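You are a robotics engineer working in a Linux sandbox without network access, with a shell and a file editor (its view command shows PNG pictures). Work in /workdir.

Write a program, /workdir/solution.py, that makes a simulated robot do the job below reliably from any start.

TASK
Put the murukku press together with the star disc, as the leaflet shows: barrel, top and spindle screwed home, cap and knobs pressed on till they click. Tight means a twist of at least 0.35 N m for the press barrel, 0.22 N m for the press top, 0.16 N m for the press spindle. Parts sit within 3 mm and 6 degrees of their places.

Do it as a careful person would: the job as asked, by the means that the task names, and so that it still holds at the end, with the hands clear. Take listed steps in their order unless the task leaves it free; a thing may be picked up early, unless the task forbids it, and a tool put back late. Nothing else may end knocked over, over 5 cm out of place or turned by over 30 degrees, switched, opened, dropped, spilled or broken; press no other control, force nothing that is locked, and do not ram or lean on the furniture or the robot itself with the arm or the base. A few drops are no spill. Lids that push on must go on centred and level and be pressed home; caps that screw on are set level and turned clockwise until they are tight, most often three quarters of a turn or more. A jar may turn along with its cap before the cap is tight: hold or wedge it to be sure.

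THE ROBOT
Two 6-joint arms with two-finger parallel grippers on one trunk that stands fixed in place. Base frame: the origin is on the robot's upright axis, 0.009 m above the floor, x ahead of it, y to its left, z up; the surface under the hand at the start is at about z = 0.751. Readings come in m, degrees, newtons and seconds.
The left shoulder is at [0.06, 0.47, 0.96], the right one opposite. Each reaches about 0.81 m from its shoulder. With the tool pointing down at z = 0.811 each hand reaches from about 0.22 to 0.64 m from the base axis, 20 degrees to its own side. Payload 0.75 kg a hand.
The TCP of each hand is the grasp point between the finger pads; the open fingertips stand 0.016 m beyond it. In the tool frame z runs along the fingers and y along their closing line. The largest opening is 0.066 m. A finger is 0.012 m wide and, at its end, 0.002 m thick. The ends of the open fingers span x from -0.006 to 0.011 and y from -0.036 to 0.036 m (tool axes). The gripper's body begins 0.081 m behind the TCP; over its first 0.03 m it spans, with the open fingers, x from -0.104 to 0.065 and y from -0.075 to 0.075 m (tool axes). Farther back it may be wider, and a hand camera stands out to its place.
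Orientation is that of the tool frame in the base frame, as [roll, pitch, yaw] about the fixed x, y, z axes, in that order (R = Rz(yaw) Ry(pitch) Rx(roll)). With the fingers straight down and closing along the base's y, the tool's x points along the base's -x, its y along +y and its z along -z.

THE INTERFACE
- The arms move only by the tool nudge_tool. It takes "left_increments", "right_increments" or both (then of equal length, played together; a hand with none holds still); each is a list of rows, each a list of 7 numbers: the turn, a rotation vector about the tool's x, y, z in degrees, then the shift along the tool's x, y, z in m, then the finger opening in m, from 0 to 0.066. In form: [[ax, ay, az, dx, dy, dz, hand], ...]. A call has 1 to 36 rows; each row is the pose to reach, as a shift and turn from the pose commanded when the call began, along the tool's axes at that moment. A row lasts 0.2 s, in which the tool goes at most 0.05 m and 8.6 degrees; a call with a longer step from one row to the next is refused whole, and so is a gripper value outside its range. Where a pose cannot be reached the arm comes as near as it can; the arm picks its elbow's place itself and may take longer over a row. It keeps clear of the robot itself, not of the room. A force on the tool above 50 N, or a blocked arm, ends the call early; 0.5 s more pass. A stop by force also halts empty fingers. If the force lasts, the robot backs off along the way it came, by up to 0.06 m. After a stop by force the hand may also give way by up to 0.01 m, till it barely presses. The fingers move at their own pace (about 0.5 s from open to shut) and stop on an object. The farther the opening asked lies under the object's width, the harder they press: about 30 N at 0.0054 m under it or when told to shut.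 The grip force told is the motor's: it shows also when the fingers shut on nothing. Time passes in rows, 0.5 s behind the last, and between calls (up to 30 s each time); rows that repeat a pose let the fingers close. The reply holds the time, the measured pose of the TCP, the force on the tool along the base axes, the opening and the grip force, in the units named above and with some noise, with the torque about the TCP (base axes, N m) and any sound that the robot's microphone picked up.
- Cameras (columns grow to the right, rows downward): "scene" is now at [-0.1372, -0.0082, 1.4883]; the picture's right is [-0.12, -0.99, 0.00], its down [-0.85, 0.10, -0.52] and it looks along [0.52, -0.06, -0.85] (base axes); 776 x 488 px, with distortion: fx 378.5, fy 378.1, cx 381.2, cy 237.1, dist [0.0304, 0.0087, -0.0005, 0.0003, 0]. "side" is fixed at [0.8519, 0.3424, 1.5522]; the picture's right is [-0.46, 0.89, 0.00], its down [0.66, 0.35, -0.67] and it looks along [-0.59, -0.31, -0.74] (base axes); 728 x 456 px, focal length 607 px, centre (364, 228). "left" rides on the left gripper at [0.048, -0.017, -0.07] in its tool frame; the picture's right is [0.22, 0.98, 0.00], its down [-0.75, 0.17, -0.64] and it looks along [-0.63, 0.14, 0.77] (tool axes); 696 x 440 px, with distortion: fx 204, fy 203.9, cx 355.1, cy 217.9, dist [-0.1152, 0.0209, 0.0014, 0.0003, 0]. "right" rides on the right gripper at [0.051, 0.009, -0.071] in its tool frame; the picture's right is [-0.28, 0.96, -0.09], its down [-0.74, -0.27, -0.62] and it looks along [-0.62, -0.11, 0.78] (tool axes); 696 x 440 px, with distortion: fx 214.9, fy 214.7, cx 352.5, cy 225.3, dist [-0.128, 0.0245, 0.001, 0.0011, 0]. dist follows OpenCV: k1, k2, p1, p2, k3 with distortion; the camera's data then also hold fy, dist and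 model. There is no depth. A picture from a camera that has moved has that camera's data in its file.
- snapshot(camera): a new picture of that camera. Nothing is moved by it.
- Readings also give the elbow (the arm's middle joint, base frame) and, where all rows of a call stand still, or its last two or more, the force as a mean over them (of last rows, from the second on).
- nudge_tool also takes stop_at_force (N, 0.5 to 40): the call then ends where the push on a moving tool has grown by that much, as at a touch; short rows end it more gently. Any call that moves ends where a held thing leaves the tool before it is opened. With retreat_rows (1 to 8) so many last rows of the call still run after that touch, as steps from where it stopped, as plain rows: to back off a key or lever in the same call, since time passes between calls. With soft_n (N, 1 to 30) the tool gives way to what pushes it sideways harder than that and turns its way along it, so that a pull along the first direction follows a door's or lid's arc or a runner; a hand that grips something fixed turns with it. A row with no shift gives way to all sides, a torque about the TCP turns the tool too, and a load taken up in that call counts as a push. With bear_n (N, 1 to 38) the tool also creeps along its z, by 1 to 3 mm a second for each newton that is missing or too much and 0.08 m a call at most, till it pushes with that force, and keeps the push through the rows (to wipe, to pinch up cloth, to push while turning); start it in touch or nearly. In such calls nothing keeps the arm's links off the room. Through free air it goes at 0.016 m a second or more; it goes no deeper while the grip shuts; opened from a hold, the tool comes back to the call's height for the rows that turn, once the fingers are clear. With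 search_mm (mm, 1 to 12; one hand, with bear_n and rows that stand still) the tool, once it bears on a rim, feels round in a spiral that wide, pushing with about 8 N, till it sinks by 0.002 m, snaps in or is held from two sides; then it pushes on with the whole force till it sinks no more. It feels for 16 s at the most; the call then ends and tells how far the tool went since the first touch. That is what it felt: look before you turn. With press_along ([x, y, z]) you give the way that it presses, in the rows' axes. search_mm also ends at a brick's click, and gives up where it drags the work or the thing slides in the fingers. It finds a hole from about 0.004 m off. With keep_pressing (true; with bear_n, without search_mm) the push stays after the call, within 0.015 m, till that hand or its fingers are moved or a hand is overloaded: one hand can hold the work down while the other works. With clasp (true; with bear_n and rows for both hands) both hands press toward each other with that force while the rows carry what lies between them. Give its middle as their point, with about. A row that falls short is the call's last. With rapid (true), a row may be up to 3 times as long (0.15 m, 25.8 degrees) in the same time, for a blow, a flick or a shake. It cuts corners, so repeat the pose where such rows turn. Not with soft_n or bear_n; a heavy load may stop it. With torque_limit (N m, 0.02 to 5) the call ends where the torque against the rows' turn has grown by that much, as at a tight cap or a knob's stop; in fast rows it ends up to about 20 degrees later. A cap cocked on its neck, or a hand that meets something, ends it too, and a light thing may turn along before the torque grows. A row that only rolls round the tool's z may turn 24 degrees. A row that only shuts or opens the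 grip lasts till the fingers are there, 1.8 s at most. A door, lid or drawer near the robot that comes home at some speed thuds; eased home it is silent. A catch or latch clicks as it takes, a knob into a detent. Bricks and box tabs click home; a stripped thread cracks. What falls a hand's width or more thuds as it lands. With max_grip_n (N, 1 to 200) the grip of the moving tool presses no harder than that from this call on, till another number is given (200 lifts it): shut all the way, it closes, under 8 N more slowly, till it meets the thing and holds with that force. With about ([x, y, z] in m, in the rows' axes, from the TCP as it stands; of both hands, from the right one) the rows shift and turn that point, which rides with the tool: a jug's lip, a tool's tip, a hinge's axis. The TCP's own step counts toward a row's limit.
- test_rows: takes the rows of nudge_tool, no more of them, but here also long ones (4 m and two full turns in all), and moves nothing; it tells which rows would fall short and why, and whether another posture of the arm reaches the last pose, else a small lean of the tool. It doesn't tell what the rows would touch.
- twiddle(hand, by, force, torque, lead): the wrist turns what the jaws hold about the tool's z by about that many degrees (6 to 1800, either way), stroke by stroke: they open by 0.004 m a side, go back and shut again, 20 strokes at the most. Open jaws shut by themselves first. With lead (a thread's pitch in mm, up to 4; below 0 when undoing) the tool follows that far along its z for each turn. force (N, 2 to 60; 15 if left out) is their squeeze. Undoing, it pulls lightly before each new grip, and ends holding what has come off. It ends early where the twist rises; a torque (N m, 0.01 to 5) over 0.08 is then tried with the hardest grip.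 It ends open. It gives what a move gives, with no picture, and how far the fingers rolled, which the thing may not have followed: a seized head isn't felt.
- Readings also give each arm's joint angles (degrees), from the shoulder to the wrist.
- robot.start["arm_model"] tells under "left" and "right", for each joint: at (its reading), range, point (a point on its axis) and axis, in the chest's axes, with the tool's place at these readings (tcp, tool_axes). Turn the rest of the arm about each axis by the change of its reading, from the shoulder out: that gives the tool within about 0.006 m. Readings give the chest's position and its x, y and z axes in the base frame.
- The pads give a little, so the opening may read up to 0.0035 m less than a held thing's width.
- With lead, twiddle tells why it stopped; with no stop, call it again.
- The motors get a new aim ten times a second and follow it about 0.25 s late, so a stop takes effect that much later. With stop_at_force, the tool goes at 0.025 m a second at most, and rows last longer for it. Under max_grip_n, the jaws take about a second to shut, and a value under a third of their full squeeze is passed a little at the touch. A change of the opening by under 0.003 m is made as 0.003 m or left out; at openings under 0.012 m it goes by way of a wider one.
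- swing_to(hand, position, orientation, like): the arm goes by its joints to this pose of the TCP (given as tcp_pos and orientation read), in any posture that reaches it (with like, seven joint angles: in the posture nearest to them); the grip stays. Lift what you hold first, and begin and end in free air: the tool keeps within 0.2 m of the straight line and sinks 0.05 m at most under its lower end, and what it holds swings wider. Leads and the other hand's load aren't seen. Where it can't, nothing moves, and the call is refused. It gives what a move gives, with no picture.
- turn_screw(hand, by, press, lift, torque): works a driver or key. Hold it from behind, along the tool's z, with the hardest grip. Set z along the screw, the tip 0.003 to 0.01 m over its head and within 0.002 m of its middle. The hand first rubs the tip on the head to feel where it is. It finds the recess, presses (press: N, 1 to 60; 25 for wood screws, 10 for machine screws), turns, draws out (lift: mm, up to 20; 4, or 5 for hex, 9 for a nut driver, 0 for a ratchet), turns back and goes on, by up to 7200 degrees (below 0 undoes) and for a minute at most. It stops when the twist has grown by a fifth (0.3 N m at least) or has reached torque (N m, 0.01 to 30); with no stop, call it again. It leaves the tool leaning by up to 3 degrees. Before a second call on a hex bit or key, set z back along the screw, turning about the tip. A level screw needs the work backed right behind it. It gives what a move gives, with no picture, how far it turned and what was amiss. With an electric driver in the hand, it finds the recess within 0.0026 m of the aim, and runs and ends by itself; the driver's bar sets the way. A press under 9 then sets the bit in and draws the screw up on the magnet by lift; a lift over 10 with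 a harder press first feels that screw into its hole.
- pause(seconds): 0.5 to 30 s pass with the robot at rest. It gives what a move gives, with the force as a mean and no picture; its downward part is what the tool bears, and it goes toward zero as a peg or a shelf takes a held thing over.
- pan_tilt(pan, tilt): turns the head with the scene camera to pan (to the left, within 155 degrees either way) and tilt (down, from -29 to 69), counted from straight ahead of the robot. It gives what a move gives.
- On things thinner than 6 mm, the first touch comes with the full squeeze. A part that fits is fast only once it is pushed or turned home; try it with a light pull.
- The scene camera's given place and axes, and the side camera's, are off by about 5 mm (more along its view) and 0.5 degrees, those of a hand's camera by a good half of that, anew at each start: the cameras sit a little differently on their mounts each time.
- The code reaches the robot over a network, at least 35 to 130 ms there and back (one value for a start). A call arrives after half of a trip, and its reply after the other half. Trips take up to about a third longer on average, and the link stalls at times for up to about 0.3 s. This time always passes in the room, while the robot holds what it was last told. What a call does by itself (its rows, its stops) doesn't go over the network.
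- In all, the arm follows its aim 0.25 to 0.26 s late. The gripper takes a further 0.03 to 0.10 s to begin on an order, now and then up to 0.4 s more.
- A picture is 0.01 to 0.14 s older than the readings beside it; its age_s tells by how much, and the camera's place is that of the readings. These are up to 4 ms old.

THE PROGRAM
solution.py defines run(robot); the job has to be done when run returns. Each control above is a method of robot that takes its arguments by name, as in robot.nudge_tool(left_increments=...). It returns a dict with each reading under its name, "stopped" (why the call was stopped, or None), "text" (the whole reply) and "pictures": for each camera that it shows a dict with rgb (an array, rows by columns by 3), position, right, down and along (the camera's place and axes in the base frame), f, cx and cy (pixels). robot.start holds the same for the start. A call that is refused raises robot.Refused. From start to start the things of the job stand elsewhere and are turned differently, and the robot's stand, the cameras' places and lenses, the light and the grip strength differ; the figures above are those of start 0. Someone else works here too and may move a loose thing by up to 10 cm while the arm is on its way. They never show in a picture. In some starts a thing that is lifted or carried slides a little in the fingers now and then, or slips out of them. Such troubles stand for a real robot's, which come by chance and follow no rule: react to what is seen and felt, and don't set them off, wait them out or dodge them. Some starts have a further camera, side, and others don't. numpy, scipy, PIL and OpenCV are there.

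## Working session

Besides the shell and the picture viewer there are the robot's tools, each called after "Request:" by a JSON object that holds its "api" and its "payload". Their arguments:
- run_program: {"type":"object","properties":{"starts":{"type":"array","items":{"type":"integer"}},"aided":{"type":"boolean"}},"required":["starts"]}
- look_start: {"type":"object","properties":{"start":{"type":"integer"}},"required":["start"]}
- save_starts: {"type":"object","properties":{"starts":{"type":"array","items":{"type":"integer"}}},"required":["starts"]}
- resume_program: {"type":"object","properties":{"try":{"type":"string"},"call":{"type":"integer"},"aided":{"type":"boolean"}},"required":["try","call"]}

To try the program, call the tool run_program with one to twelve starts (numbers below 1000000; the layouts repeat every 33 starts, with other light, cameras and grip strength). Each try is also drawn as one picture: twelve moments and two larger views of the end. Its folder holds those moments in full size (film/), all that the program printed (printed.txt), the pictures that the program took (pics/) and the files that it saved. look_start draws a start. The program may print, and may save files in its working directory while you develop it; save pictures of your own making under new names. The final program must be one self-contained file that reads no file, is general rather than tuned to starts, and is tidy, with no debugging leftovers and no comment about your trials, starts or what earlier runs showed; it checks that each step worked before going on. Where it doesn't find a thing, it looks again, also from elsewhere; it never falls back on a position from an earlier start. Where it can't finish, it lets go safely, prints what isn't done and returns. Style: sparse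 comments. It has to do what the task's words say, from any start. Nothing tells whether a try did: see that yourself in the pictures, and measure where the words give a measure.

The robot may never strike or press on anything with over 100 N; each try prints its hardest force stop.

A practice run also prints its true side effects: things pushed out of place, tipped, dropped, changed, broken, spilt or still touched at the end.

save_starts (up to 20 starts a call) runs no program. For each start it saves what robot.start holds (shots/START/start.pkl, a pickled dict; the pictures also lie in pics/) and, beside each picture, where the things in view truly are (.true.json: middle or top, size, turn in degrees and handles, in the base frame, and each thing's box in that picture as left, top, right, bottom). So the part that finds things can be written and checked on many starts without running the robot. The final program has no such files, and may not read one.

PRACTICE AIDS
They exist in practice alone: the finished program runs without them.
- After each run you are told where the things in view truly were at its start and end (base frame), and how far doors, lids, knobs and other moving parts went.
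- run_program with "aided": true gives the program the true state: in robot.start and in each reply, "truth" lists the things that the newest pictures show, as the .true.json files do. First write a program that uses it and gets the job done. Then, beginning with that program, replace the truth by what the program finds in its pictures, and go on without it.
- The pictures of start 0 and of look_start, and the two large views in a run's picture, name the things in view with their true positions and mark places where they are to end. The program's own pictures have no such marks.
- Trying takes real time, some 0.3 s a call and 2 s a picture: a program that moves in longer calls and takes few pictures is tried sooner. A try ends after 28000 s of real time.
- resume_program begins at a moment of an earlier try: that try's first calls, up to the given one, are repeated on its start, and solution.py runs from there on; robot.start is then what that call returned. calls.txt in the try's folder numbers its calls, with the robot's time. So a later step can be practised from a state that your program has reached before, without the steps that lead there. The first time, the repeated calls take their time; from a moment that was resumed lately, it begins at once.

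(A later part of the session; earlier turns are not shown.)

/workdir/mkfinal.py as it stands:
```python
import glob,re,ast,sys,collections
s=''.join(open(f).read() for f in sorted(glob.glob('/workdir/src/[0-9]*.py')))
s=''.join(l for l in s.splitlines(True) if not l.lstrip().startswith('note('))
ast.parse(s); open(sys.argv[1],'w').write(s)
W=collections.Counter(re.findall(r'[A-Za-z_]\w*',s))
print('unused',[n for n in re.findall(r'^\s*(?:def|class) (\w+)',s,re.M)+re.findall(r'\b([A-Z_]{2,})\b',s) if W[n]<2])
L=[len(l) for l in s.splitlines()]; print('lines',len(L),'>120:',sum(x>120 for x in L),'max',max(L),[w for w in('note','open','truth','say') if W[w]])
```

```bash
cd /workdir && python mkfinal.py tmp/final.py && wc tmp/final.py && grep -n "robot\.n\b\|note(" tmp/final.py | head; awk 'length>120' tmp/final.py | wc -l; sed -n 1,420p tmp/final.py
```

```text
unused ['SIFT', 'RANSAC']
lines 2282 >120: 39 max 132 ['open']
  2282  14726 118192 tmp/final.py
39
"""Puts the murukku press together with two soft arms, by eye and by touch."""
from collections import Counter, namedtuple
from contextlib import suppress
from copy import copy
from functools import cache, cached_property
from itertools import product

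import cv2
import numpy as np
from scipy import ndimage, sparse
from scipy.sparse.csgraph import connected_components
from scipy.spatial import ConvexHull, cKDTree
from scipy.spatial.transform import Rotation

MM, DEG = 1e-3, np.pi / 180
X, Y, Z = np.eye(3)
DOWN = np.diag([-1.0, 1.0, -1.0])
WIDE = 0.066
ROUGH_TABLE = 0.758


class Trouble(Exception):
    """A step did not work; it may be tried again."""


# ---------------------------------------------------------------- geometry

def norm(v):
    return np.linalg.norm(v, axis=-1)


def unit(v):
    return v / np.maximum(norm(v), 1e-12)[..., None]


def wrap(angle, period=2 * np.pi):
    return (angle + period / 2) % period - period / 2


def heading_of(v):
    return np.arctan2(v[..., 1], v[..., 0])


def turn(vector):
    return Rotation.from_rotvec(vector).as_matrix()


def turn_of(matrix):
    return Rotation.from_matrix(matrix).as_rotvec()


def uprighting(axis):
    """The least rotation that makes this axis point up."""
    across = np.cross(axis, Z)
    return turn(unit(across) * np.arctan2(norm(across), axis[2]))


def about(axis, angle):
    """Rotation matrices about coordinate axis 0, 1 or 2."""
    angle = np.asarray(angle, float)
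    i, j = (axis + 1) % 3, (axis + 2) % 3
    m = np.zeros(angle.shape + (3, 3))
    m[..., axis, axis] = 1
    m[..., i, i] = m[..., j, j] = np.cos(angle)
    m[..., j, i] = np.sin(angle)
    m[..., i, j] = -m[..., j, i]
    return m


def skew(v):
    return np.cross(np.eye(3), v[..., None, :])


def pose(p=(0, 0, 0), r=np.eye(3)):
    p = np.asarray(p, float)
    t = np.zeros(np.broadcast_shapes(p.shape[:-1], r.shape[:-2]) + (4, 4))
    t[..., :3, :3], t[..., :3, 3], t[..., 3, 3] = r, p, 1
    return t


def pos(t):
    return t[..., :3, 3]


def rot(t):
    return t[..., :3, :3]


def axis_of(t):
    return t[..., :3, 2]


def inverse(t):
    return np.linalg.inv(t)


def apply(t, points):
    """Points (n, 3) under one pose or a stack of poses."""
    return points @ np.swapaxes(rot(t), -1, -2) + (pos(t)[..., None, :] if np.ndim(points) > 1 else pos(t))


def shifted(t, by):
    return pose(pos(t) + by, rot(t))


def turned(t, r, centre):
    return pose(centre, r) @ pose(-centre) @ t


def nudged(t, step):
    return pose(pos(t) + step[:3], turn(step[3:]) @ rot(t))


def step_between(a, b):
    return np.r_[pos(b) - pos(a), turn_of(rot(b) @ rot(a).T)]


def grid(*axes):
    return np.stack(np.meshgrid(*axes, indexing='ij'), -1).reshape(-1, len(axes))


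class Chain:
    """An arm's kinematics, as it is read and as it truly is."""
    # joint zeros, base shift, camera shift, camera tilt
    SPREAD = np.r_[np.array([0.6, 0.4, 0.6, 3, 3, 3]) * DEG, [6 * MM] * 3, [0.25 * MM] * 3, [0.3 * DEG] * 2]

    def __init__(self, start, name):
        model = start['arm_model'][name]
        points = np.array(model['point'])
        upper = points[3] - points[1]
        self.name = name
        self.side = 1 if name == 'left' else -1
        self.signs = np.array([-self.side, 1, 1, -self.side, 1, -self.side])
        self.shoulder = points[1] + start['chest position']
        self.upper, self.fore = norm(upper), norm(points[5] - points[3])
        self.hand = norm(model['tcp'] - points[5])
        ahead = about(2, -self.side * model['at'][0] * DEG) @ X
        self.crook = np.arctan2(upper @ ahead, upper[2]) - model['at'][1] * DEG
        self.limits = np.delete(model['range'], 2, 0) * DEG
        self.errors, self.askew = np.zeros(len(self.SPREAD)), np.zeros(3)

    def links(self, q):
        """Elbow, wrist and tool pose of the faultless arm."""
        base = about(2, q[..., 0])
        fore = base @ about(1, q[..., 1] + q[..., 2])
        r = fore @ about(2, q[..., 3]) @ about(1, q[..., 4]) @ about(2, q[..., 5])
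        elbow = self.shoulder + self.upper * (base @ about(1, q[..., 1] + self.crook))[..., 2]
        wrist = elbow + self.fore * fore[..., 2]
        return elbow, wrist, pose(wrist + self.hand * r[..., 2], r)

    def nominal(self, q):
        return self.links(q)[2]

    def flange(self, q, errors):
        return shifted(self.nominal(q + errors[:6]), errors[6:9])

    def tool(self, q):
        return self.flange(q, self.errors)

    def camera(self, q, read, errors):
        mount = inverse(self.nominal(q)) @ read
        return self.flange(q, errors) @ nudged(pose(self.askew), np.r_[errors[9:], 0]) @ mount

    def jacobian(self, q):
        t = self.tool(q + np.vstack([np.zeros(6), 1e-5 * np.eye(6)]))
        return np.array([step_between(t[0], b) for b in t[1:]]).T / 1e-5

    def solve(self, t, wrist=None):
        """Joint readings that put the true tool at these poses, with the wrist bent to the given side or the easier."""
        w = pos(t) - self.hand * axis_of(t) - self.errors[6:9] - self.shoulder
        a, b = self.upper, self.fore
        bend = np.arccos(np.clip((norm(w) ** 2 - a * a - b * b) / (2 * a * b), -1, 1))
        heading = np.arctan2(w[..., 1], w[..., 0])
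        lift = np.arctan2(norm(w[..., :2]), w[..., 2]) - np.arctan2(b * np.sin(bend), a + b * np.cos(bend))
        m = np.swapaxes(about(2, heading) @ about(1, lift + bend), -1, -2) @ rot(t)
        down, up = (np.stack([heading, lift - self.crook, bend + self.crook,
                              np.arctan2(s * m[..., 1, 2], s * m[..., 0, 2]), s * np.arccos(np.clip(m[..., 2, 2], -1, 1)),
                              np.arctan2(s * m[..., 2, 1], -s * m[..., 2, 0])], -1) - self.errors[:6] for s in (1, -1))
        if wrist is None:
            wrist = norm(up[..., 3::2] * [1.3, 1]) - norm(down[..., 3::2] * [1.3, 1])
        return np.where(np.asarray(wrist)[..., None] >= 0, down, up)

    def slack(self, q):
        """How far the joints are from their stops, a straight elbow and a straight wrist."""
        stops = np.minimum(q - self.limits[:, 0], self.limits[:, 1] - q) - abs(self.errors[:6])
        return np.min([stops.min(-1) - 3 * DEG, q[..., 2] - self.crook - 16 * DEG, abs(q[..., 4]) - 12 * DEG], 0)

    def joints(self, reply):
        """The joint readings, made finer with the tool's reading."""
        q = np.delete(reply[self.name + '_joint angles'], 2) * self.signs * DEG
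        read = pose(reply[self.name + '_tcp_pos'],
                    Rotation.from_euler('xyz', reply[self.name + '_orientation'], degrees=True).as_matrix())
        t = self.nominal(q + np.vstack([np.zeros(6), 1e-5 * np.eye(6)]))
        weight = np.r_[[15.0] * 3, [1.0] * 3]
        j = np.array([step_between(t[0], b) * weight for b in t[1:]]).T / 1e-5
        return q + np.linalg.solve(j.T @ j + np.eye(6), j.T @ (step_between(t[0], read) * weight))


def lattice(x, y, z, radius):
    """Balls (x, y, z, radius) that fill a box given by its spans in mm."""
    centres = grid(*[np.linspace(a + 0.7 * radius, b - 0.7 * radius, max(round((b - a) / radius / 1.2), 1))
                     for a, b in (x, y, z)])
    return np.c_[centres, np.full(len(centres), radius)] * MM


# A shut finger's corners at its tip, knuckle and root, in the tool frame.
FINGER = np.array([[(-2.3, 0, 16), (8, 0, 16), (8, 2, 16), (-2.3, 2, 16)],
                   [(-27, 7, -54), (26, 7, -47), (24, 28.5, -47), (-25, 23, -54)],
                   [(-20, 7, -84), (20, 7, -84), (20, 28, -84), (-20, 28, -84)]]) * MM
# The outline of its end, as the hand's camera sees it.
FINGERTIP = np.array([(11.5, 12.8, -4), (8.8, 0, 16), (-1.6, 0, 16), (-10.8, 2.7, -8)]) * MM
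GRIPPER = np.vstack([lattice((-33, 33), (-76, 76), (-118, -81), 16), lattice((-113, -30), (-23, 23), (-140, -93), 17),
                     lattice((-32, 32), (-32, 32), (-230, -118), 30), lattice((36, 64), (-30, 30), (-84, -58), 17)])


def hand_balls(opening):
    rims = np.concatenate([FINGER, (FINGER + np.roll(FINGER, 1, 1)) / 2], 1)
    finger = np.vstack([rims[0] + share * (rims[1] - rims[0]) for share in np.linspace(0, 1, 9) ** 1.5])
    finger = np.pad(finger + opening / 2 * Y, ((0, 0), (0, 1)))
    return np.vstack([finger, finger * [1, -1, 1, 1], GRIPPER])


# ---------------------------------------------------------------- pictures

def sample(image, pixels, mode=cv2.INTER_LINEAR):
    """The image at pixels (..., 2); zero outside it."""
    flat = np.asarray(pixels, np.float32).reshape(-1, 2)
    padded = np.zeros((len(flat) // 1024 + 1, 1024, 2), np.float32)
    padded.reshape(-1, 2)[:len(flat)] = flat
    out = cv2.remap(image, padded, None, mode)
    return out.reshape((-1,) + image.shape[2:])[:len(flat)].reshape(pixels.shape[:-1] + image.shape[2:])


def tone_of(rgb):
    return cv2.GaussianBlur(cv2.log(rgb.astype(np.float32) + 40), (0, 0), 0.5)


def grain_of(tone, faint=0.015):
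    """Edge direction as a doubled angle, of length near 1 on a clear edge, and how speckled the picture is."""
    gx, gy = (cv2.Sobel(tone, -1, *d, scale=1 / 8) for d in ((1, 0), (0, 1)))
    xx, xy, yy = (cv2.transform(a * b, np.ones((1, 3)) / 3) for a, b in ((gx, gx), (gx, gy), (gy, gy)))
    c, s, power = xx - yy, 2 * xy, xx + yy
    level = 0.5 * (power + cv2.dilate(power, np.ones((3, 3)))) + faint ** 2
    speckle = cv2.blur(power, (3, 3)) - cv2.magnitude(cv2.blur(c, (3, 3)), cv2.blur(s, (3, 3)))
    return np.array([c / level, s / level, speckle / (speckle + 0.04 ** 2)])


class View:
    """A picture with its camera."""

    def __init__(self, picture, chain=None, q=None, opening=None):
        self.rgb = np.ascontiguousarray(picture['rgb'], np.uint8)
        self.focal = np.array([picture['f'], picture.get('fy', picture['f'])], float)
        self.centre = np.array([picture['cx'], picture['cy']], float) - 0.5
        self.dist = np.array(picture.get('dist', np.zeros(5)), float)
        axes = np.array([picture['right'], picture['down'], picture['along']], float).T
        self.read = self.pose = pose(picture['position'], Rotation.from_matrix(axes).as_matrix())
        self.chain, self.q, self.opening = chain, q, opening
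        self.free = np.ones(self.rgb.shape[:2], np.uint8)
        if chain:
            self.pose = chain.camera(q, self.read, chain.errors)
            self.mask_fingers()

    def mask_fingers(self, *hands):
        """Marks what is hidden by the camera's own fingers, and by those of these hands (pose, opening)."""
        h, w = self.free.shape
        self.free = np.pad(np.ones((h - 6, w - 6), np.uint8), 3)
        rays = self.rays(grid(np.arange(1.5, h, 4), np.arange(1.5, w, 4))[:, ::-1])
        for tool, opening in ((self.chain.tool(self.q), self.opening), *hands):
            for side in (1, -1):
                corners = apply(tool, (FINGER.reshape(-1, 3) + opening / 2 * Y) * [1, side, 1])
                cone = ConvexHull(np.vstack([corners - pos(self.pose), 0 * X]))
                outside = (rays @ cone.equations[abs(cone.equations[:, 3]) < 1e-9, :3].T).max(1)
                self.free &= cv2.resize(outside.reshape(-1, (w + 2) // 4), (w, h)) > 0.014

    def relative(self, frame):
        view = copy(self)
        view.pose = inverse(frame) @ self.pose
        return view

    def project(self, points):
        c = (points - pos(self.pose)) @ rot(self.pose)
        depth = np.maximum(c[..., 2], 1e-3)
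        x, y = c[..., 0] / depth, c[..., 1] / depth
        k1, k2, p1, p2, k3 = self.dist
        r = x * x + y * y
        gain = 1 + r * (k1 + r * (k2 + r * k3))
        u = np.stack([x * gain + 2 * p1 * x * y + p2 * (r + 2 * x * x),
                      y * gain + 2 * p2 * x * y + p1 * (r + 2 * y * y)], -1) * self.focal + self.centre
        return np.where(((depth < 0.004) | (r > 9))[..., None], -1e4, u)

    def rays(self, pixels):
        flat = ((np.asarray(pixels, float) - self.centre) / self.focal).reshape(-1, 1, 2)
        xy = cv2.undistortPointsIter(flat, np.eye(3), self.dist, None, None, (3, 30, 1e-6))[:, 0]
        return (unit(np.c_[xy, np.ones(len(xy))]) @ rot(self.pose).T).reshape(np.shape(pixels)[:-1] + (3,))

    def shows(self, points):
        return sample(self.free, self.project(points), cv2.INTER_NEAREST) > 0

    def scale_at(self, point):
        """Metres to a pixel."""
        return norm(point - pos(self.pose)) / self.focal[0]

    def normals(self, points, tangents):
        """The pixels of edge points, and the edges' normals there."""
        pixels = self.project(points)
        along = unit(self.project(points + 1e-4 * tangents) - pixels)
        return pixels, along[..., ::-1] * [1, -1]

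    def patch(self, pixels, margin):
        """The picture's tone round these pixels, and where that part begins."""
        size = self.free.shape[::-1]
        low = np.clip(pixels.min(0) - margin, 0, np.subtract(size, 2)).astype(int)
        high = np.clip(pixels.max(0) + margin, low + 2, size).astype(int)
        return tone_of(self.rgb[low[1]:high[1], low[0]:high[0]]), low

    def grain_at(self, points, blur):
        pixels = self.project(points)
        tone, corner = self.patch(pixels.reshape(-1, 2), 5)
        grain = np.dstack(grain_of(tone))
        return sample(cv2.GaussianBlur(grain, (0, 0), blur) if blur else grain, pixels - corner)

    def nearest_edges(self, pixels, normals, reach):
        """How far along each normal the likeliest edge lies, and how clear it is."""
        offsets = np.arange(-np.ceil(2 * reach + 2), np.ceil(2 * reach + 2) + 0.1, 0.5)
        line = pixels[:, None] + offsets[:, None] * normals[:, None]
        aside = normals[:, None, ::-1] * [1, -1]
        tone, corner = self.patch(pixels, offsets[-1] + 5)
        light = np.exp(sum(sample(tone, line - corner + k * aside, cv2.INTER_CUBIC) for k in (-1, 0, 1)) / 3)
        slope = np.sqrt(((light[:, 2:] - light[:, :-2]) ** 2).mean(2))
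        before, here, after = slope[:, :-2], slope[:, 1:-1], slope[:, 2:]
        peak = (here >= before) & (here > after) & (sample(self.free, line[:, 2:-2], cv2.INTER_NEAREST) > 0)
        where = offsets[2:-2] + 0.25 * (after - before) / np.maximum(2 * here - before - after, 1e-6) * peak
        contrast = here / light[:, 2:-2].mean(2)
        clear = peak * contrast ** 2 / (contrast ** 2 + 0.02 ** 2)
        best = np.arange(len(pixels)), np.argmax(clear * contrast ** 0.3 * np.exp(-0.5 * (where / reach) ** 2), 1)
        return where[best], clear[best]


def fit_edges(edges, x, spread, reaches):
    """Moves parameters x till a model's edges lie on the pictures'. Returns them and their covariance.

    edges(x) yields (view, place, tangents), where place(x) gives the edge points."""
    centre, spread = np.array(x, float), np.asarray(spread, float)
    x, cover = centre.copy(), np.diag(spread ** 2)
    for reach in reaches:
        rows, misses, weights = [np.zeros((0, len(x)))], [[]], [[]]
        for view, place, tangents in edges(x):
            if len(tangents):
                pixels, normals = view.normals(place(x), tangents)
                miss, weight = view.nearest_edges(pixels, normals, reach)
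                moved = view.project(np.array([place(x + d) for d in np.diag(spread * 1e-3)]))
                rows.append(((moved - pixels) * normals).sum(2).T * 1e3)
                misses.append(miss)
                weights.append(weight)
        rows, misses, weights = np.vstack(rows), np.concatenate(misses), np.concatenate(weights)
        step = np.zeros(len(x))
        for width in (1.0, 0.6, 0.4, 0.4):
            w = weights / (1 + ((misses - rows @ step) / max(reach * width, 0.6)) ** 2) ** 2
            inv = np.linalg.inv((rows.T * w) @ rows + np.eye(len(x)))
            step = inv @ ((rows.T * w) @ misses - (x - centre) / spread)
        x, cover = x + step * spread, inv * np.outer(spread, spread)
    return x, cover


# ---------------------------------------------------------------- shapes

class Lathe:
    """A profile (radius, height; mm, anticlockwise) turned about z, drawn out along x by stretch and set at x."""
    CELL, BORDER = 0.25 * MM, 30 * MM

    def __init__(self, profile, stretch=0, x=0):
        self.profile, self.stretch, self.x = np.array(profile, float) * MM, stretch * MM, x * MM

    @cached_property
    def field(self):
        size = ((self.profile.max(0) + [self.BORDER, 2 * self.BORDER]) / self.CELL).astype(int)
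        solid = np.zeros(size[::-1], np.uint8)
        cv2.fillPoly(solid, [np.int32((self.profile + [0, self.BORDER]) / self.CELL * 16)], 1, shift=4)
        outside, inside = ndimage.distance_transform_edt(1 - solid), ndimage.distance_transform_edt(solid)
        return np.float32((outside - inside + solid) * self.CELL)

    def distance(self, p):
        r = np.hypot(np.maximum(abs(p[..., 0] - self.x) - self.stretch, 0), p[..., 1])
        cell = np.stack([r, p[..., 2] + self.BORDER], -1) / self.CELL
        within = np.clip(cell, 0, np.array(self.field.shape[::-1]) - 1.01)
        return sample(self.field, within) + norm(cell - within) * self.CELL

    def edges(self, eye, spacing):
        """Points and tangents of the creases and outlines that face the eye, and the profile index of each."""
        eye = eye - self.x * X
        ahead = np.roll(self.profile, -1, 0) - self.profile
        normal = unit(ahead[:, ::-1] * [1, -1])
        earlier = np.roll(normal, 1, 0)
        radius = self.profile[:, 0]
        counts = np.ceil((2 * np.pi * radius + 4 * self.stretch) / spacing * (radius > 0)).astype(int)
        k = np.repeat(np.arange(len(radius)), counts)
        r, share = radius[k], np.concatenate([(np.arange(n) + 0.5) / n for n in counts if n])
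        half, run = np.where(share < 0.5, 1, -1), share % 0.5 * (2 * np.pi * r + 4 * self.stretch)
        angle = np.minimum(run / r, np.pi)
        out = half[:, None] * np.c_[np.sin(angle), -np.cos(angle), 0 * r]
        points = r[:, None] * out + np.c_[half * (self.stretch - run + angle * r), 0 * r, self.profile[k, 1]]
        sight = unit(eye - points)
        sight = np.c_[(sight * out).sum(1), sight[:, 2]]
        a, b = (sight * normal[k]).sum(1), (sight * earlier[k]).sum(1)
        convex = (earlier[:, 0] * normal[:, 1] > earlier[:, 1] * normal[:, 0])[k]
        sharp = ((normal * earlier).sum(1) < 0.65)[k]
        keep = (a * b < 0) & convex | (a > 0) & (b > 0) & sharp
        found = [(points[keep], np.cross(Z, out[keep]), k[keep].astype(float))]

        counts = np.round(norm(ahead) / spacing * (radius > 0)).astype(int)
        k = np.repeat(np.arange(len(radius)), counts)
        share = np.concatenate([(np.arange(n) + 0.5) / max(n, 1) for n in counts])
        r, z = (self.profile[k] + share[:, None] * ahead[k]).T
        with np.errstate(all='ignore'):
            swing = np.arccos((r + (z - eye[2]) * normal[k, 1] / normal[k, 0]) / norm(eye[:2]))
        keep = np.isfinite(swing) & (normal[k, 0] > 0)
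        for side in (1, -1):
            angle = np.arctan2(eye[1], eye[0]) + side * swing[keep]
            out = np.c_[np.cos(angle), np.sin(angle), 0 * angle]
```

```bash
cd /workdir && sed -n 420,900p tmp/final.py
```

```text
            out = np.c_[np.cos(angle), np.sin(angle), 0 * angle]
            points = r[keep, None] * out + np.c_[np.sign(out[:, 0]) * self.stretch, 0 * angle, z[keep]]
            found.append((points, unit(ahead[k[keep], :1] * out + ahead[k[keep], 1:] * Z), (k + share)[keep]))
        points, tangents, index = (np.concatenate(column) for column in zip(*found))
        return points + self.x * X, tangents, index


class Slab:
    """A board, by the pose of its underside and its sides in mm."""

    def __init__(self, at, sides):
        self.at, self.half = at, np.array(sides) * MM / 2
        self.middle, self.extent = apply(at, self.half * Z), norm(self.half)

    def distance(self, points, inset=0):
        beyond = abs((points - self.middle) @ rot(self.at)) - self.half + inset * (X + Y)
        return norm(np.maximum(beyond, 0)) + np.minimum(beyond.max(-1), 0)


class Thing:
    """A part where it is believed to be."""

    def __init__(self, kind, at, scale=1.0):
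        self.kind, self.at, self.scale = kind, at, scale
        self.lathes = SHAPES[kind]

    def moved(self, at):
        return Thing(self.kind, at, self.scale)

    @property
    def height(self):
        return self.scale * max(lathe.profile[:, 1].max() for lathe in self.lathes)

    @property
    def radius(self):
        return self.scale * max(lathe.profile[:, 0].max() + lathe.stretch for lathe in self.lathes)

    @property
    def extent(self):
        return np.hypot(self.radius, self.height / 2)

    @property
    def middle(self):
        return apply(self.at, self.height / 2 * Z)

    @property
    def tilt(self):
        return np.arccos(np.clip(axis_of(self.at)[2], -1, 1))

    def point(self, z, x=0):
        """A point of the part, given in mm of its drawing."""
        return apply(self.at, np.array([x, 0, z]) * MM * self.scale)

    def distance(self, points):
        local = (points - pos(self.at)) @ rot(self.at) / self.scale
        return self.scale * np.min([lathe.distance(local) for lathe in self.lathes], 0)

    def hides(self, points, eye):
        way = unit(eye - points)
        nearest = ((self.middle - points) * way).sum(1)
        test = (norm(points + nearest[:, None] * way - self.middle) < self.extent) & (nearest > -self.extent)
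        if not test.any():
            return test
        first = np.maximum(nearest[test] - self.extent, 0.8 * MM)[:, None]
        lengths = first + (nearest[test, None] + self.extent - first) * np.linspace(0, 1, 36) ** 1.4
        hidden = np.zeros(len(points), bool)
        hidden[test] = (self.distance(points[test, None] + lengths[..., None] * way[test, None]) < -0.25 * MM).any(1)
        return hidden

    def edges(self, eye, spacing, others=()):
        """The edge points and tangents that are seen from the eye."""
        local_eye = (eye - pos(self.at)) @ rot(self.at) / self.scale
        found = [lathe.edges(local_eye, max(spacing, self.extent / 30)) for lathe in self.lathes]
        points = apply(self.at, self.scale * np.vstack([f[0] for f in found]))
        tangents = np.vstack([f[1] for f in found]) @ rot(self.at).T
        for thing in (self, *others):
            seen = ~thing.hides(points, eye)
            points, tangents = points[seen], tangents[seen]
        return points, tangents

    def edges_in(self, view, others=()):
        points, tangents = self.edges(pos(view.pose), 2 * view.scale_at(self.middle), others)
        seen = view.shows(points)
        return points[seen], tangents[seen]

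    def thread_in(self, view, others):
        """Points on the spindle's thread, which glitters."""
        facing = heading_of(apply(inverse(self.at), pos(view.pose)))
        angle, height = grid(facing + np.array([-0.55, 0, 0.55]), np.arange(3, 47, 1.7) * MM).T
        points = apply(self.at, self.scale * (5.5 * MM * about(2, angle)[..., 0] + height[:, None] * Z))
        return points[np.all([view.shows(points), *(~t.hides(points, pos(view.pose)) for t in others)], 0)]

    def skin(self):
        """Points on the surface."""
        rings = [about(2, np.arange(12) * 30 * DEG)[:, None] @ np.insert(lathe.profile, 1, 0, 1)[..., None]
                 for lathe in self.lathes]
        points = [ring.reshape(-1, 3) + (lathe.x + lathe.stretch * np.sign(ring.reshape(-1, 3))) * X
                  for ring, lathe in zip(rings, self.lathes)]
        return apply(self.at, self.scale * np.unique(np.vstack(points), axis=0))

    def flipped(self):
        return self.moved(self.at @ pose(self.height * Z, about(0, np.pi)))

    def agreement(self, views, others=(), moves=None, blur=0):
        """How well the views' edges bear the thing out, from 0 to 1; or that after each of some small moves a view."""
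        matches, count = np.zeros(moves[0].shape[:-2] if moves else ()), 10
        for view, move in zip(views, moves or [np.eye(4)] * len(views)):
            points, tangents = self.edges_in(view, others)
            if len(points):
                (x, y), grain = view.normals(points, tangents)[1].T, view.grain_at(apply(move, points), blur)
                matches += grain[..., 0] @ (x * x - y * y) + grain[..., 1] @ (2 * x * y)
                count += len(points)
            thread = self.thread_in(view, others) if self.kind == 'spindle' else ()
            if len(thread):
                matches += len(points) / 200 * view.grain_at(apply(move, thread), blur)[..., 2].sum(-1)
        return matches / count

    def fitted(self, *arguments, **options):
        return fit_together([self], *arguments, **options)[0]


def group_agreement(things, views, others, *arguments):
    return np.mean([t.agreement(views, [o for o in (*things, *others) if o is not t], *arguments) for t in things], 0)


def scan(things, views, shift, tilt, others):
    """Tries many moves with shifts and tilts about so large. Returns the best one's score and the things after it.

    Two cameras' lines of sight never quite meet, so the gap between them is sought as well."""
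    chance, steps, middle = np.random.default_rng(), np.zeros((1, 7)), things[-1].middle
    across = unit(np.cross(pos(views[0].pose) - middle, pos(views[-1].pose) - middle))
    gaps = np.outer(np.linspace(0.5, -0.5, len(views)), across)
    spread = np.r_[shift * np.ones(3), tilt * np.ones(3), 0.8 * MM]
    count = 25 * np.count_nonzero(spread) ** 2
    for share, blur in ((1, 2.5), (0.5, 2), (0.3, 1.4), (0.18, 1), (0.1, 0.6)):
        steps = np.vstack([steps, chance.choice(steps, count) + share * spread * chance.normal(size=(count, 7))])
        moves = pose(middle + steps[:, :3], turn(steps[:, 3:6])) @ pose(-middle)
        scores = group_agreement(things, views, others, [shifted(moves, steps[:, 6:] * gap) for gap in gaps], blur)
        order = np.argsort(0.002 * norm(steps / (spread + 1e-9)) ** 2 - scores)
        steps = steps[order[:20]]
    views = [view.relative(pose(steps[0, 6] * gap)) for view, gap in zip(views, gaps)]
    things = fit_together([t.moved(moves[order[0]] @ t.at) for t in things], views, shift, tilt / 3, (2, 1.3, 1), others)
    return group_agreement(things, views, others), things


def fit_together(things, views, shift, tilt=0, reaches=(3, 1.5, 1), others=(), growth=0):
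    """The things, moved as one onto their edges in the views; shift, tilt and growth tell how far they may be off."""
    middle = things[-1].middle

    def placed(x):
        r = turn(x[3:6])
        return [Thing(t.kind, pose(middle + x[:3] + (1 + x[6]) * r @ (pos(t.at) - middle), r @ rot(t.at)),
                      t.scale * (1 + x[6])) for t in things]

    def edges(x):
        group = placed(x)
        for view in views:
            found = [t.edges_in(view, [o for o in (*group, *others) if o is not t]) for t in group]
            points, tangents = (np.vstack(column) for column in zip(*found))
            local = (points - middle - x[:3]) @ turn(x[3:6]) / (1 + x[6])
            yield view, lambda y, local=local: middle + y[:3] + (1 + y[6]) * local @ turn(y[3:6]).T, tangents

    spread = np.r_[shift * np.ones(3), tilt * np.ones(3), growth] + 1e-6
    return placed(fit_edges(edges, np.zeros(7), spread, reaches)[0])


PIN = 53.1
SHAPES = {
    'stand': [Lathe([(0, 0), (70, 0), (74.8, 3), (74.8, 11), (71.5, 14.2), (0, 14.2)]),
              Lathe([(18.3, 59.3), (33.8, 59.3), (33.8, 76), (25.5, 76), (25.5, 64.6), (18.3, 64.6)])],
    'disc': [Lathe([(0, 0), (23.5, 0), (23.9, 2.5), (0, 2.5)])],
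    'barrel': [Lathe([(22, 0), (24.5, 0), (24.5, 11.6), (27.8, 11.6), (27.8, 17), (25, 17), (25, 75), (22, 75)])],
    'piston': [Lathe([(0, 0), (20, 0), (21.2, 1), (21.2, 8.3), (7, 8.3), (7, 57.3), (10, 57.3), (10, 72.2), (0, 72.2)])],
    'top': [Lathe([(25.7, 0), (28.8, 0), (28.8, 14.5), (26.9, 16), (13, 16), (13, 31.3), (12.1, 32), (6.1, 32),
                   (6.1, 12.3), (25.7, 12.3)])],
    'spindle': [Lathe([(0, 0), (4, 0), (5.4, 1.5), (5.4, 49.2), (11, 49.2), (11, 61), (5.4, 61), (5.4, 72.7),
                       (3.2, 72.7), (3.2, 79.7), (2, 81), (0, 81)])],
    'handle': [Lathe([(5.4, 0), (10.9, 0), (10.9, 12), (5.4, 12)]),
               Lathe([(0, 0.6), (6.8, 0.6), (6.8, 8), (0, 8)], stretch=54),
               *(Lathe([(0, 8), (3.4, 8), (3.4, 23), (2.6, 24), (0, 24)], x=x) for x in (PIN, -PIN))],
    'cap': [Lathe([(4, 0), (8.8, 0), (8.8, 9), (6.1, 11.8), (0, 11.8), (0, 9), (4, 9)])],
    'knob': [Lathe([(4.3, 0), (8.5, 0), (8.8, 6.3), (11, 15.5), (11.4, 21.2), (11, 26.2), (7.8, 30.8), (0, 30.8),
                    (0, 17), (4.3, 17)])],
    'legs': [Lathe([(0, 14), (65, 14), (60, 45), (50, 63), (34, 72), (34, 60), (0, 60)])],
    'peg': [Lathe([(0, 0), (12, 0), (12, 9), (0, 9)])],
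    'holder': [Lathe([(6.7, 0), (14.8, 0), (14.8, 30), (6.7, 30)])],
    'bottle cap': [Lathe([(0, 0), (18.5, 0), (18.5, 51), (0, 51)])],
}
SHAPES['spare disc'] = SHAPES['disc']
WEIGHTS = {'disc': 0.3, 'barrel': 2.2, 'piston': 0.9, 'top': 1.7, 'spindle': 0.7, 'handle': 0.5}


# ---------------------------------------------------------------- self-calibration

CARD_WIDTH, CARD_HEIGHT, CARD_LEAN = 0.42, 0.297, 0.52


def card_pose(x, y, yaw, z):
    """The leaflet's frame: origin amid its lower edge, x to the right, y up the page."""
    return pose(np.stack(np.broadcast_arrays(x, y, z), -1), about(2, yaw - 90 * DEG) @ about(0, 90 * DEG - CARD_LEAN))


def card_rim(inset):
    u = np.linspace(-1, 1, 14) * (CARD_WIDTH / 2 - 0.01)
    v = np.linspace(0.01, CARD_HEIGHT - 0.01, 12)
    return np.vstack([grid(u, [inset, CARD_HEIGHT - inset], [0]),
                      grid([inset - CARD_WIDTH / 2, CARD_WIDTH / 2 - inset], v, [0])])


def find_card(view):
    """The leaflet's pose, and by how much its margin is whiter than what lies round it."""
    white = view.rgb.min(2).astype(np.float32)
    face = grid(np.linspace(-0.19, 0.19, 7), np.linspace(0.02, 0.27, 5), [0])
    tries = grid(np.arange(0.36, 0.8, 0.012), np.arange(-0.4, 0.5, 0.012), np.arange(-24, 25, 3) * DEG,
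                 ROUGH_TABLE + np.array([-0.012, 0.012]))
    for step in (0.012, 0.008, 0.005, 0.002):
        t = card_pose(*tries.T)
        inner, outer, paper = (np.vstack([sample(white, view.project(apply(some, p))) for some in np.array_split(t, 50)])
                               for p in (card_rim(max(step, 0.004)), card_rim(-max(step, 0.004)), face))
        contrast = np.clip(inner - outer, -30, 50).mean(1)
        best = tries[np.argmax(contrast + 0.2 * paper.mean(1) - 0.3 * outer.mean(1))]
        tries = best + grid(*[np.arange(-4, 5)] * 4) * np.array([0.4, 0.4, 2, 0.4]) * step
    return card_pose(*best[:3], ROUGH_TABLE), contrast.max()


def sight_fingers(chain, views):
    """Finds where the hand's camera truly sits, by the outline of its own open fingers."""
    eye, grey = views[0].relative(chain.tool(views[0].q)), np.float32(sum(view.rgb.mean(2) for view in views))
    rim = np.linspace(FINGERTIP[:-1], FINGERTIP[1:], 14)[2:-2].reshape(-1, 3) + WIDE / 2 * Y
    rim, along = np.vstack([rim, rim * [1, -1, 1]]), np.tile(unit(np.diff(FINGERTIP, axis=0)), (10, 1))
    normals, best = eye.normals(rim, np.vstack([along, along * [-1, 1, -1]]))[1], np.zeros(3)
    for step, reach in ((1.5, 2.5), (0.4, 1.2), (0.1, 1)):
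        tries = best + grid(*[np.arange(-10, 11)] * 3) * step * MM
        pixels = eye.project(rim + tries[:, None])
        best = tries[(sample(grey, pixels - reach * normals) - sample(grey, pixels + reach * normals)).sum(1).argmax()]
    chain.askew = chain.askew + chain.errors[9:12] - best


def plane_features(view, plane, size, pitch):
    """SIFT features of a view that is laid flat onto a plane: their places in it and their descriptors."""
    w, h = (int(s / pitch) for s in size)
    cells = grid(np.arange(h), np.arange(w), [0])[:, [1, 0, 2]] * pitch
    pixels = view.project(apply(plane, cells)).reshape(h, w, 2)
    flat = sample(cv2.cvtColor(view.rgb, cv2.COLOR_RGB2GRAY), pixels, cv2.INTER_CUBIC)
    mask = cv2.erode(sample(view.free, pixels, cv2.INTER_NEAREST), np.ones((9, 9)))
    keys, codes = cv2.SIFT_create(900, contrastThreshold=0.02).detectAndCompute(flat, mask)
    small = [i for i, k in enumerate(keys) if k.size < 14]
    if len(small) < 8:
        return np.zeros((0, 2)), None
    return (np.array([keys[i].pt for i in small]) - 0.25) * pitch, codes[small]


def match_features(first, second, tolerance):
    (p, d), (q, e) = first, second
    if d is None or e is None:
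        return np.zeros((0, 2), int)
    cost = (d * d).sum(1)[:, None] + (e * e).sum(1) - 2 * d @ e.T
    cost[(abs(p[:, :1] - q[:, 0]) > 0.07) | (abs(p[:, 1:] - q[:, 1]) > 0.07)] = 4e5
    best, mate = np.partition(cost, 1, axis=1), cost.argmin(1)
    mutual = cost.argmin(0)[mate] == np.arange(len(p))
    good = np.flatnonzero(mutual & (best[:, 0] < np.minimum(0.55 * best[:, 1], 6e4)))
    if len(good) >= 8:
        _, inliers = cv2.findHomography(p[good] / MM, q[mate[good]] / MM, cv2.RANSAC, tolerance / MM)
        good = good[inliers.ravel() > 0]
    return np.c_[good, mate[good]] if len(good) >= 8 else np.zeros((0, 2), int)


def plane_tracks(views, plane, size, pitch, tolerance):
    """Points near a plane that three or more views show: (view, point, ray in the camera) and the points."""
    features = [plane_features(v, plane, size, pitch) for v in views]
    first = np.cumsum([0] + [len(f[0]) for f in features])
    pairs = np.vstack([match_features(features[i], features[j], tolerance) + first[[i, j]]
                       for i in range(len(views)) for j in range(i)])
    graph = sparse.coo_matrix((np.ones(len(pairs)), pairs.T), shape=(first[-1],) * 2)
    label = connected_components(graph, directed=False)[1]
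    keep = np.bincount(label)[label] >= 3
    seen_by = np.repeat(np.arange(len(views)), np.diff(first))[keep]
    spots = apply(plane, np.pad(np.vstack([f[0] for f in features])[keep], ((0, 0), (0, 1))))
    _, one, point = np.unique(label[keep], return_index=True, return_inverse=True)
    cameras = np.array([v.pose for v in views])[seen_by]
    return seen_by, point, unit(np.einsum('nji,nj->ni', rot(cameras), spots - pos(cameras))), spots[one]


def blocks(values, first_column, width):
    """A sparse matrix with one block (rows, columns) a sighting, starting at the given columns."""
    n, rows, columns = values.shape
    index = np.broadcast_to(first_column[:, None, None] + np.arange(columns), values.shape)
    return sparse.csr_matrix((values.ravel(), index.ravel(), np.arange(n * rows + 1) * columns), (n * rows, width))


def adjust(views, chains, seen_by, point, rays, points):
    """Bundle adjustment of both arms' errors and the head camera's. Returns the points and how often each fits."""
    n = len(Chain.SPREAD)
    jitter = np.tile([0.12 * MM] * 3 + [0.03 * DEG] * 3, (len(views), 1))
    spread = np.r_[Chain.SPREAD, Chain.SPREAD, [6 * MM] * 3, [0.5 * DEG] * 3, jitter.ravel()]
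    x, first_guess = np.zeros(len(spread)), points

    def place(view, errors):
        t = view.chain.camera(view.q, view.read, errors[:n]) if view.chain else nudged(view.read, errors[:6])
        return nudged(t, errors[-6:])

    owned = [np.r_[chains.index(v.chain) * n + np.arange(n) if v.chain else 2 * n + np.arange(6),
                   2 * n + 6 * (i + 1) + np.arange(6)] for i, v in enumerate(views)]
    for scale in np.maximum(0.05 * 0.6 ** np.arange(16), 0.0012):
        cameras = np.array([place(v, x[own]) for v, own in zip(views, owned)])
        moves = np.zeros((len(views), 6, len(x)))
        for v, own, t, move in zip(views, owned, cameras, moves):
            move[:, own] = np.array([step_between(t, place(v, x[own] + d)) for d in 1e-5 * np.eye(len(own))]).T / 1e-5
        moves = moves.reshape(-1, len(x))
        sight = points[point] - pos(cameras)[seen_by]
        seen, expected = np.einsum('nij,nj->ni', rot(cameras)[seen_by], rays), unit(sight)
        miss = expected - seen
        weight = 1 / np.sqrt(1 + (norm(miss) / scale) ** 2)[:, None, None] / 0.0015
        across = (np.eye(3) - expected[:, :, None] * expected[:, None]) / norm(sight)[:, None, None]
        jc = blocks(np.concatenate([-across, skew(seen)], 2) * weight, 6 * seen_by, 6 * len(views))
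        jp = blocks(across * weight, 3 * point, points.size)
        residual = (miss * weight[:, 0]).ravel()
        hp = (jp.T @ jp + 10 * sparse.identity(points.size)).tobsr((3, 3))
        hp.data = np.linalg.inv(hp.data)
        mixed = jc.T @ jp
        gp = -jp.T @ residual - 10 * (points - first_guess).ravel()
        reduced = moves.T @ (jc.T @ jc - mixed @ hp @ mixed.T).toarray() @ moves + np.diag(spread ** -2)
        dx = np.linalg.solve(reduced, moves.T @ (-jc.T @ residual - mixed @ (hp @ gp)) - x / spread ** 2)
        x = x + dx
        astray = norm(x[-jitter.size:].reshape(-1, 6) / jitter)
        spread[-jitter.size:] = (jitter * np.clip(astray / 2.5, 1, 100)[:, None]).ravel()
        points = points + (hp @ (gp - mixed.T @ (moves @ dx))).reshape(-1, 3)
    for i, chain in enumerate(chains):
        chain.errors = x[i * n:(i + 1) * n]
    for v, own in zip(views, owned):
        v.pose = place(v, x[own])
        if v.chain:
            v.mask_fingers()
    return points, norm(miss) < 0.003


def calibrate(views, chains, card):
    """Finds the arms' errors from the print on the leaflet and the marks on the table."""
    for chain in chains:
        sight_fingers(chain, [view for view in views if view.chain is chain])
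    on_card = plane_tracks(views, card @ pose([-0.24, -0.02, 0]), (0.48, 0.34), 1.0 * MM, 1.5 * MM)
    on_table = plane_tracks(views, pose([pos(card)[0] - 0.28, -0.62, ROUGH_TABLE + 0.005]), (0.54, 1.2), 1.3 * MM, 3 * MM)
    count = len(on_card[3])
    on_table[1][:] += count
    seen_by, point, rays, points = (np.concatenate(both) for both in zip(on_card, on_table))
    points, fits = adjust(views, chains, seen_by, point, rays, points)
    sure = np.bincount(point[fits], minlength=len(points)) >= 4
    return points[:count][sure[:count]], points[count:][sure[count:]], np.bincount(seen_by[fits], minlength=len(views))


def card_through(points, card):
    """The leaflet's pose, moved onto these points of its print."""
    for _ in range(3):
        off = (points - np.median(points, 0)) @ axis_of(card)
        near = points[abs(off - np.median(off)) < 0.012]
        normal = np.linalg.svd(near - near.mean(0), full_matrices=False)[2][2]
        card = card_pose(*pos(card)[:2], wrap(heading_of(normal), np.pi), ROUGH_TABLE)
        card = shifted(card, (near.mean(0) - pos(card)) @ axis_of(card) / axis_of(card)[0] * X)
    return card


# ---------------------------------------------------------------- moving

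class Arm(Chain):
    """Drives one arm in joint space, allowing for the joints' friction and softness."""
    SAG = np.array([0, 3.47, 1.78, 9.4, 5.0, 0]) * DEG
    FRICTION, RUB = np.array([0.145, 0.415, 0.39, 0.06, 0.157, 0.13]) * DEG, np.array([0, 0.52, 0, 0.35, 0.4, 0])
    STIFFNESS = np.array([43, 200, 227, 10.4, 37, 10.4])

    def __init__(self, bot, name):
        super().__init__(bot.robot.start, name)
        self.bot = bot
        self.q = self.joints(bot.reply)
        self.asked, self.load, self.hold, self.plans = WIDE, None, None, []
        self.halted()
        self.eye = View(bot.reply['pictures'][name], self, self.q, WIDE).relative(self.at)
        self.parked = self.solve(pose([0.3, 0.5 * self.side, 1.08], DOWN))

    @property
    def at(self):
        return self.tool(self.q)

    @property
    def opening(self):
        return self.bot.reply[self.name + '_opening']

    @property
    def holding(self):
        return self.asked == 0 and self.opening > 3 * MM

    @property
    def force(self):
        return np.array(self.bot.reply.get(self.name + '_mean force', self.bot.reply[self.name + '_wrist_force']))

    def twist(self, centre):
        """The torque on the tool about the upright through a point."""
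        return (self.bot.reply[self.name + '_wrist_torque'] + np.cross(pos(self.at) - centre, self.force))[2]

    @property
    def other(self):
        return self.bot.arms[self.side > 0]

    def balls(self, q, opening, load=None):
        """The centres and radii of balls that make up the hand, its load and the forearm, in each posture."""
        balls = hand_balls(opening)
        if load:
            balls = np.vstack([balls, np.pad(load.skin(), ((0, 0), (0, 1)))])
        elbow, wrist, _ = self.links(q)
        forearm = wrist[:, None] + np.linspace(0, 1, 7)[:, None] * (elbow - wrist)[:, None]
        return np.concatenate([apply(self.tool(q), balls[:, :3]), forearm], 1), np.r_[balls[:, 3], [0.05] * 7]

    def send(self, aims, **options):
        """Plays joint aims as rows, with more rows between those that lie too far apart. Tells if they were stopped."""
        rows, last = [], self.aim
        for aim in aims:
            step = step_between(self.nominal(last), self.nominal(aim))
            count = int(max(norm(step[:3]) / 0.046, norm(step[3:]) / (8 * DEG))) + 1
            rows += list(np.linspace(last, aim, count + 1)[1:])
            last = aim
        for first in range(0, len(rows), 36):
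            part = np.array(rows[first:first + 36])
            steps = inverse(self.nominal(self.aim)) @ self.nominal(part)
            table = np.c_[turn_of(rot(steps)) / DEG, pos(steps), np.full(len(part), self.asked)]
            self.aim = part[-1]
            reply = self.bot.call('nudge_tool', **{self.name + '_increments': table.tolist()}, **options)
            if reply['stopped'] or 'out of reach' in reply['text']:
                return self.halted() and bool(reply['stopped'])
        return False

    def halted(self):
        self.aim, self.unsure = self.relaxed(), True
        return True

    def relaxed(self):
        """The aim that just holds the arm where it is."""
        self.bias, self.going = np.zeros((2, 6)), np.zeros(6)
        return self.aims_for(self.q[None])[0]

    def anchor(self):
        """A swing on the spot makes the aim known again after a stop."""
        if self.unsure:
            self.swing(self.q)

    def bending(self, q, wrench):
        """How far the aims have to lie beyond the joints for the tool to exert this force and torque."""
        return self.jacobian(q).T @ wrench / self.STIFFNESS

    def aims_for(self, path):
        """The aims lead the joints by their sag under the weight of the arm and its load, and by their friction."""
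        elbow, wrist, tool = self.links(path[:, None] + np.vstack([np.zeros(6), 1e-5 * np.eye(6)]))
        heights = np.array([0.29 * elbow + 0.467 * wrist + 0.243 * pos(tool), pos(tool)])[..., 2]
        own, carried = (heights[..., 1:] - heights[..., :1]) / 1e-5
        sags = self.SAG * own + WEIGHTS.get(self.load and self.load.kind, 0) / self.STIFFNESS * carried
        aims = []
        for q, last, sag in zip(path, [self.q, *path], sags):
            self.going = np.clip(self.going + (q - last) / (0.02 * DEG), -1, 1)
            aims.append(q + sag + self.bias[0] + self.going * (self.FRICTION + self.RUB * abs(sag) + self.bias[1]))
        return aims

    def follow(self, path, rest=2, push=0, **options):
        """Goes along a path, bearing down on the way if asked to. Tells if it was stopped."""
        aims = self.aims_for(np.array(path))
        pushing = [aim + self.bending(q, np.r_[-push * Z, 0, 0, 0]) for aim, q in zip(aims, path)]
        return self.send(pushing + rest * aims[-1:], **options)

    def swing(self, goal):
        """Leaves the way to the robot. Tells if it was stopped."""
        self.bias = np.zeros((2, 6))
        aim = self.aims_for(goal[None])[0]
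        t = self.nominal(aim)
        try:
            reply = self.bot.call('swing_to', hand=self.name, position=pos(t).tolist(),
                                  orientation=Rotation.from_matrix(rot(t)).as_euler('xyz', degrees=True).tolist(),
                                  like=np.insert(aim * self.signs / DEG, 2, 0).tolist())
        except Trouble:
            return self.travel(goal)
        self.aim, self.unsure = aim, False
        return bool(reply['stopped']) and self.halted()

    def travel(self, goal):
        """Goes straight in joint space, easing in and out. Tells if it was stopped."""
```

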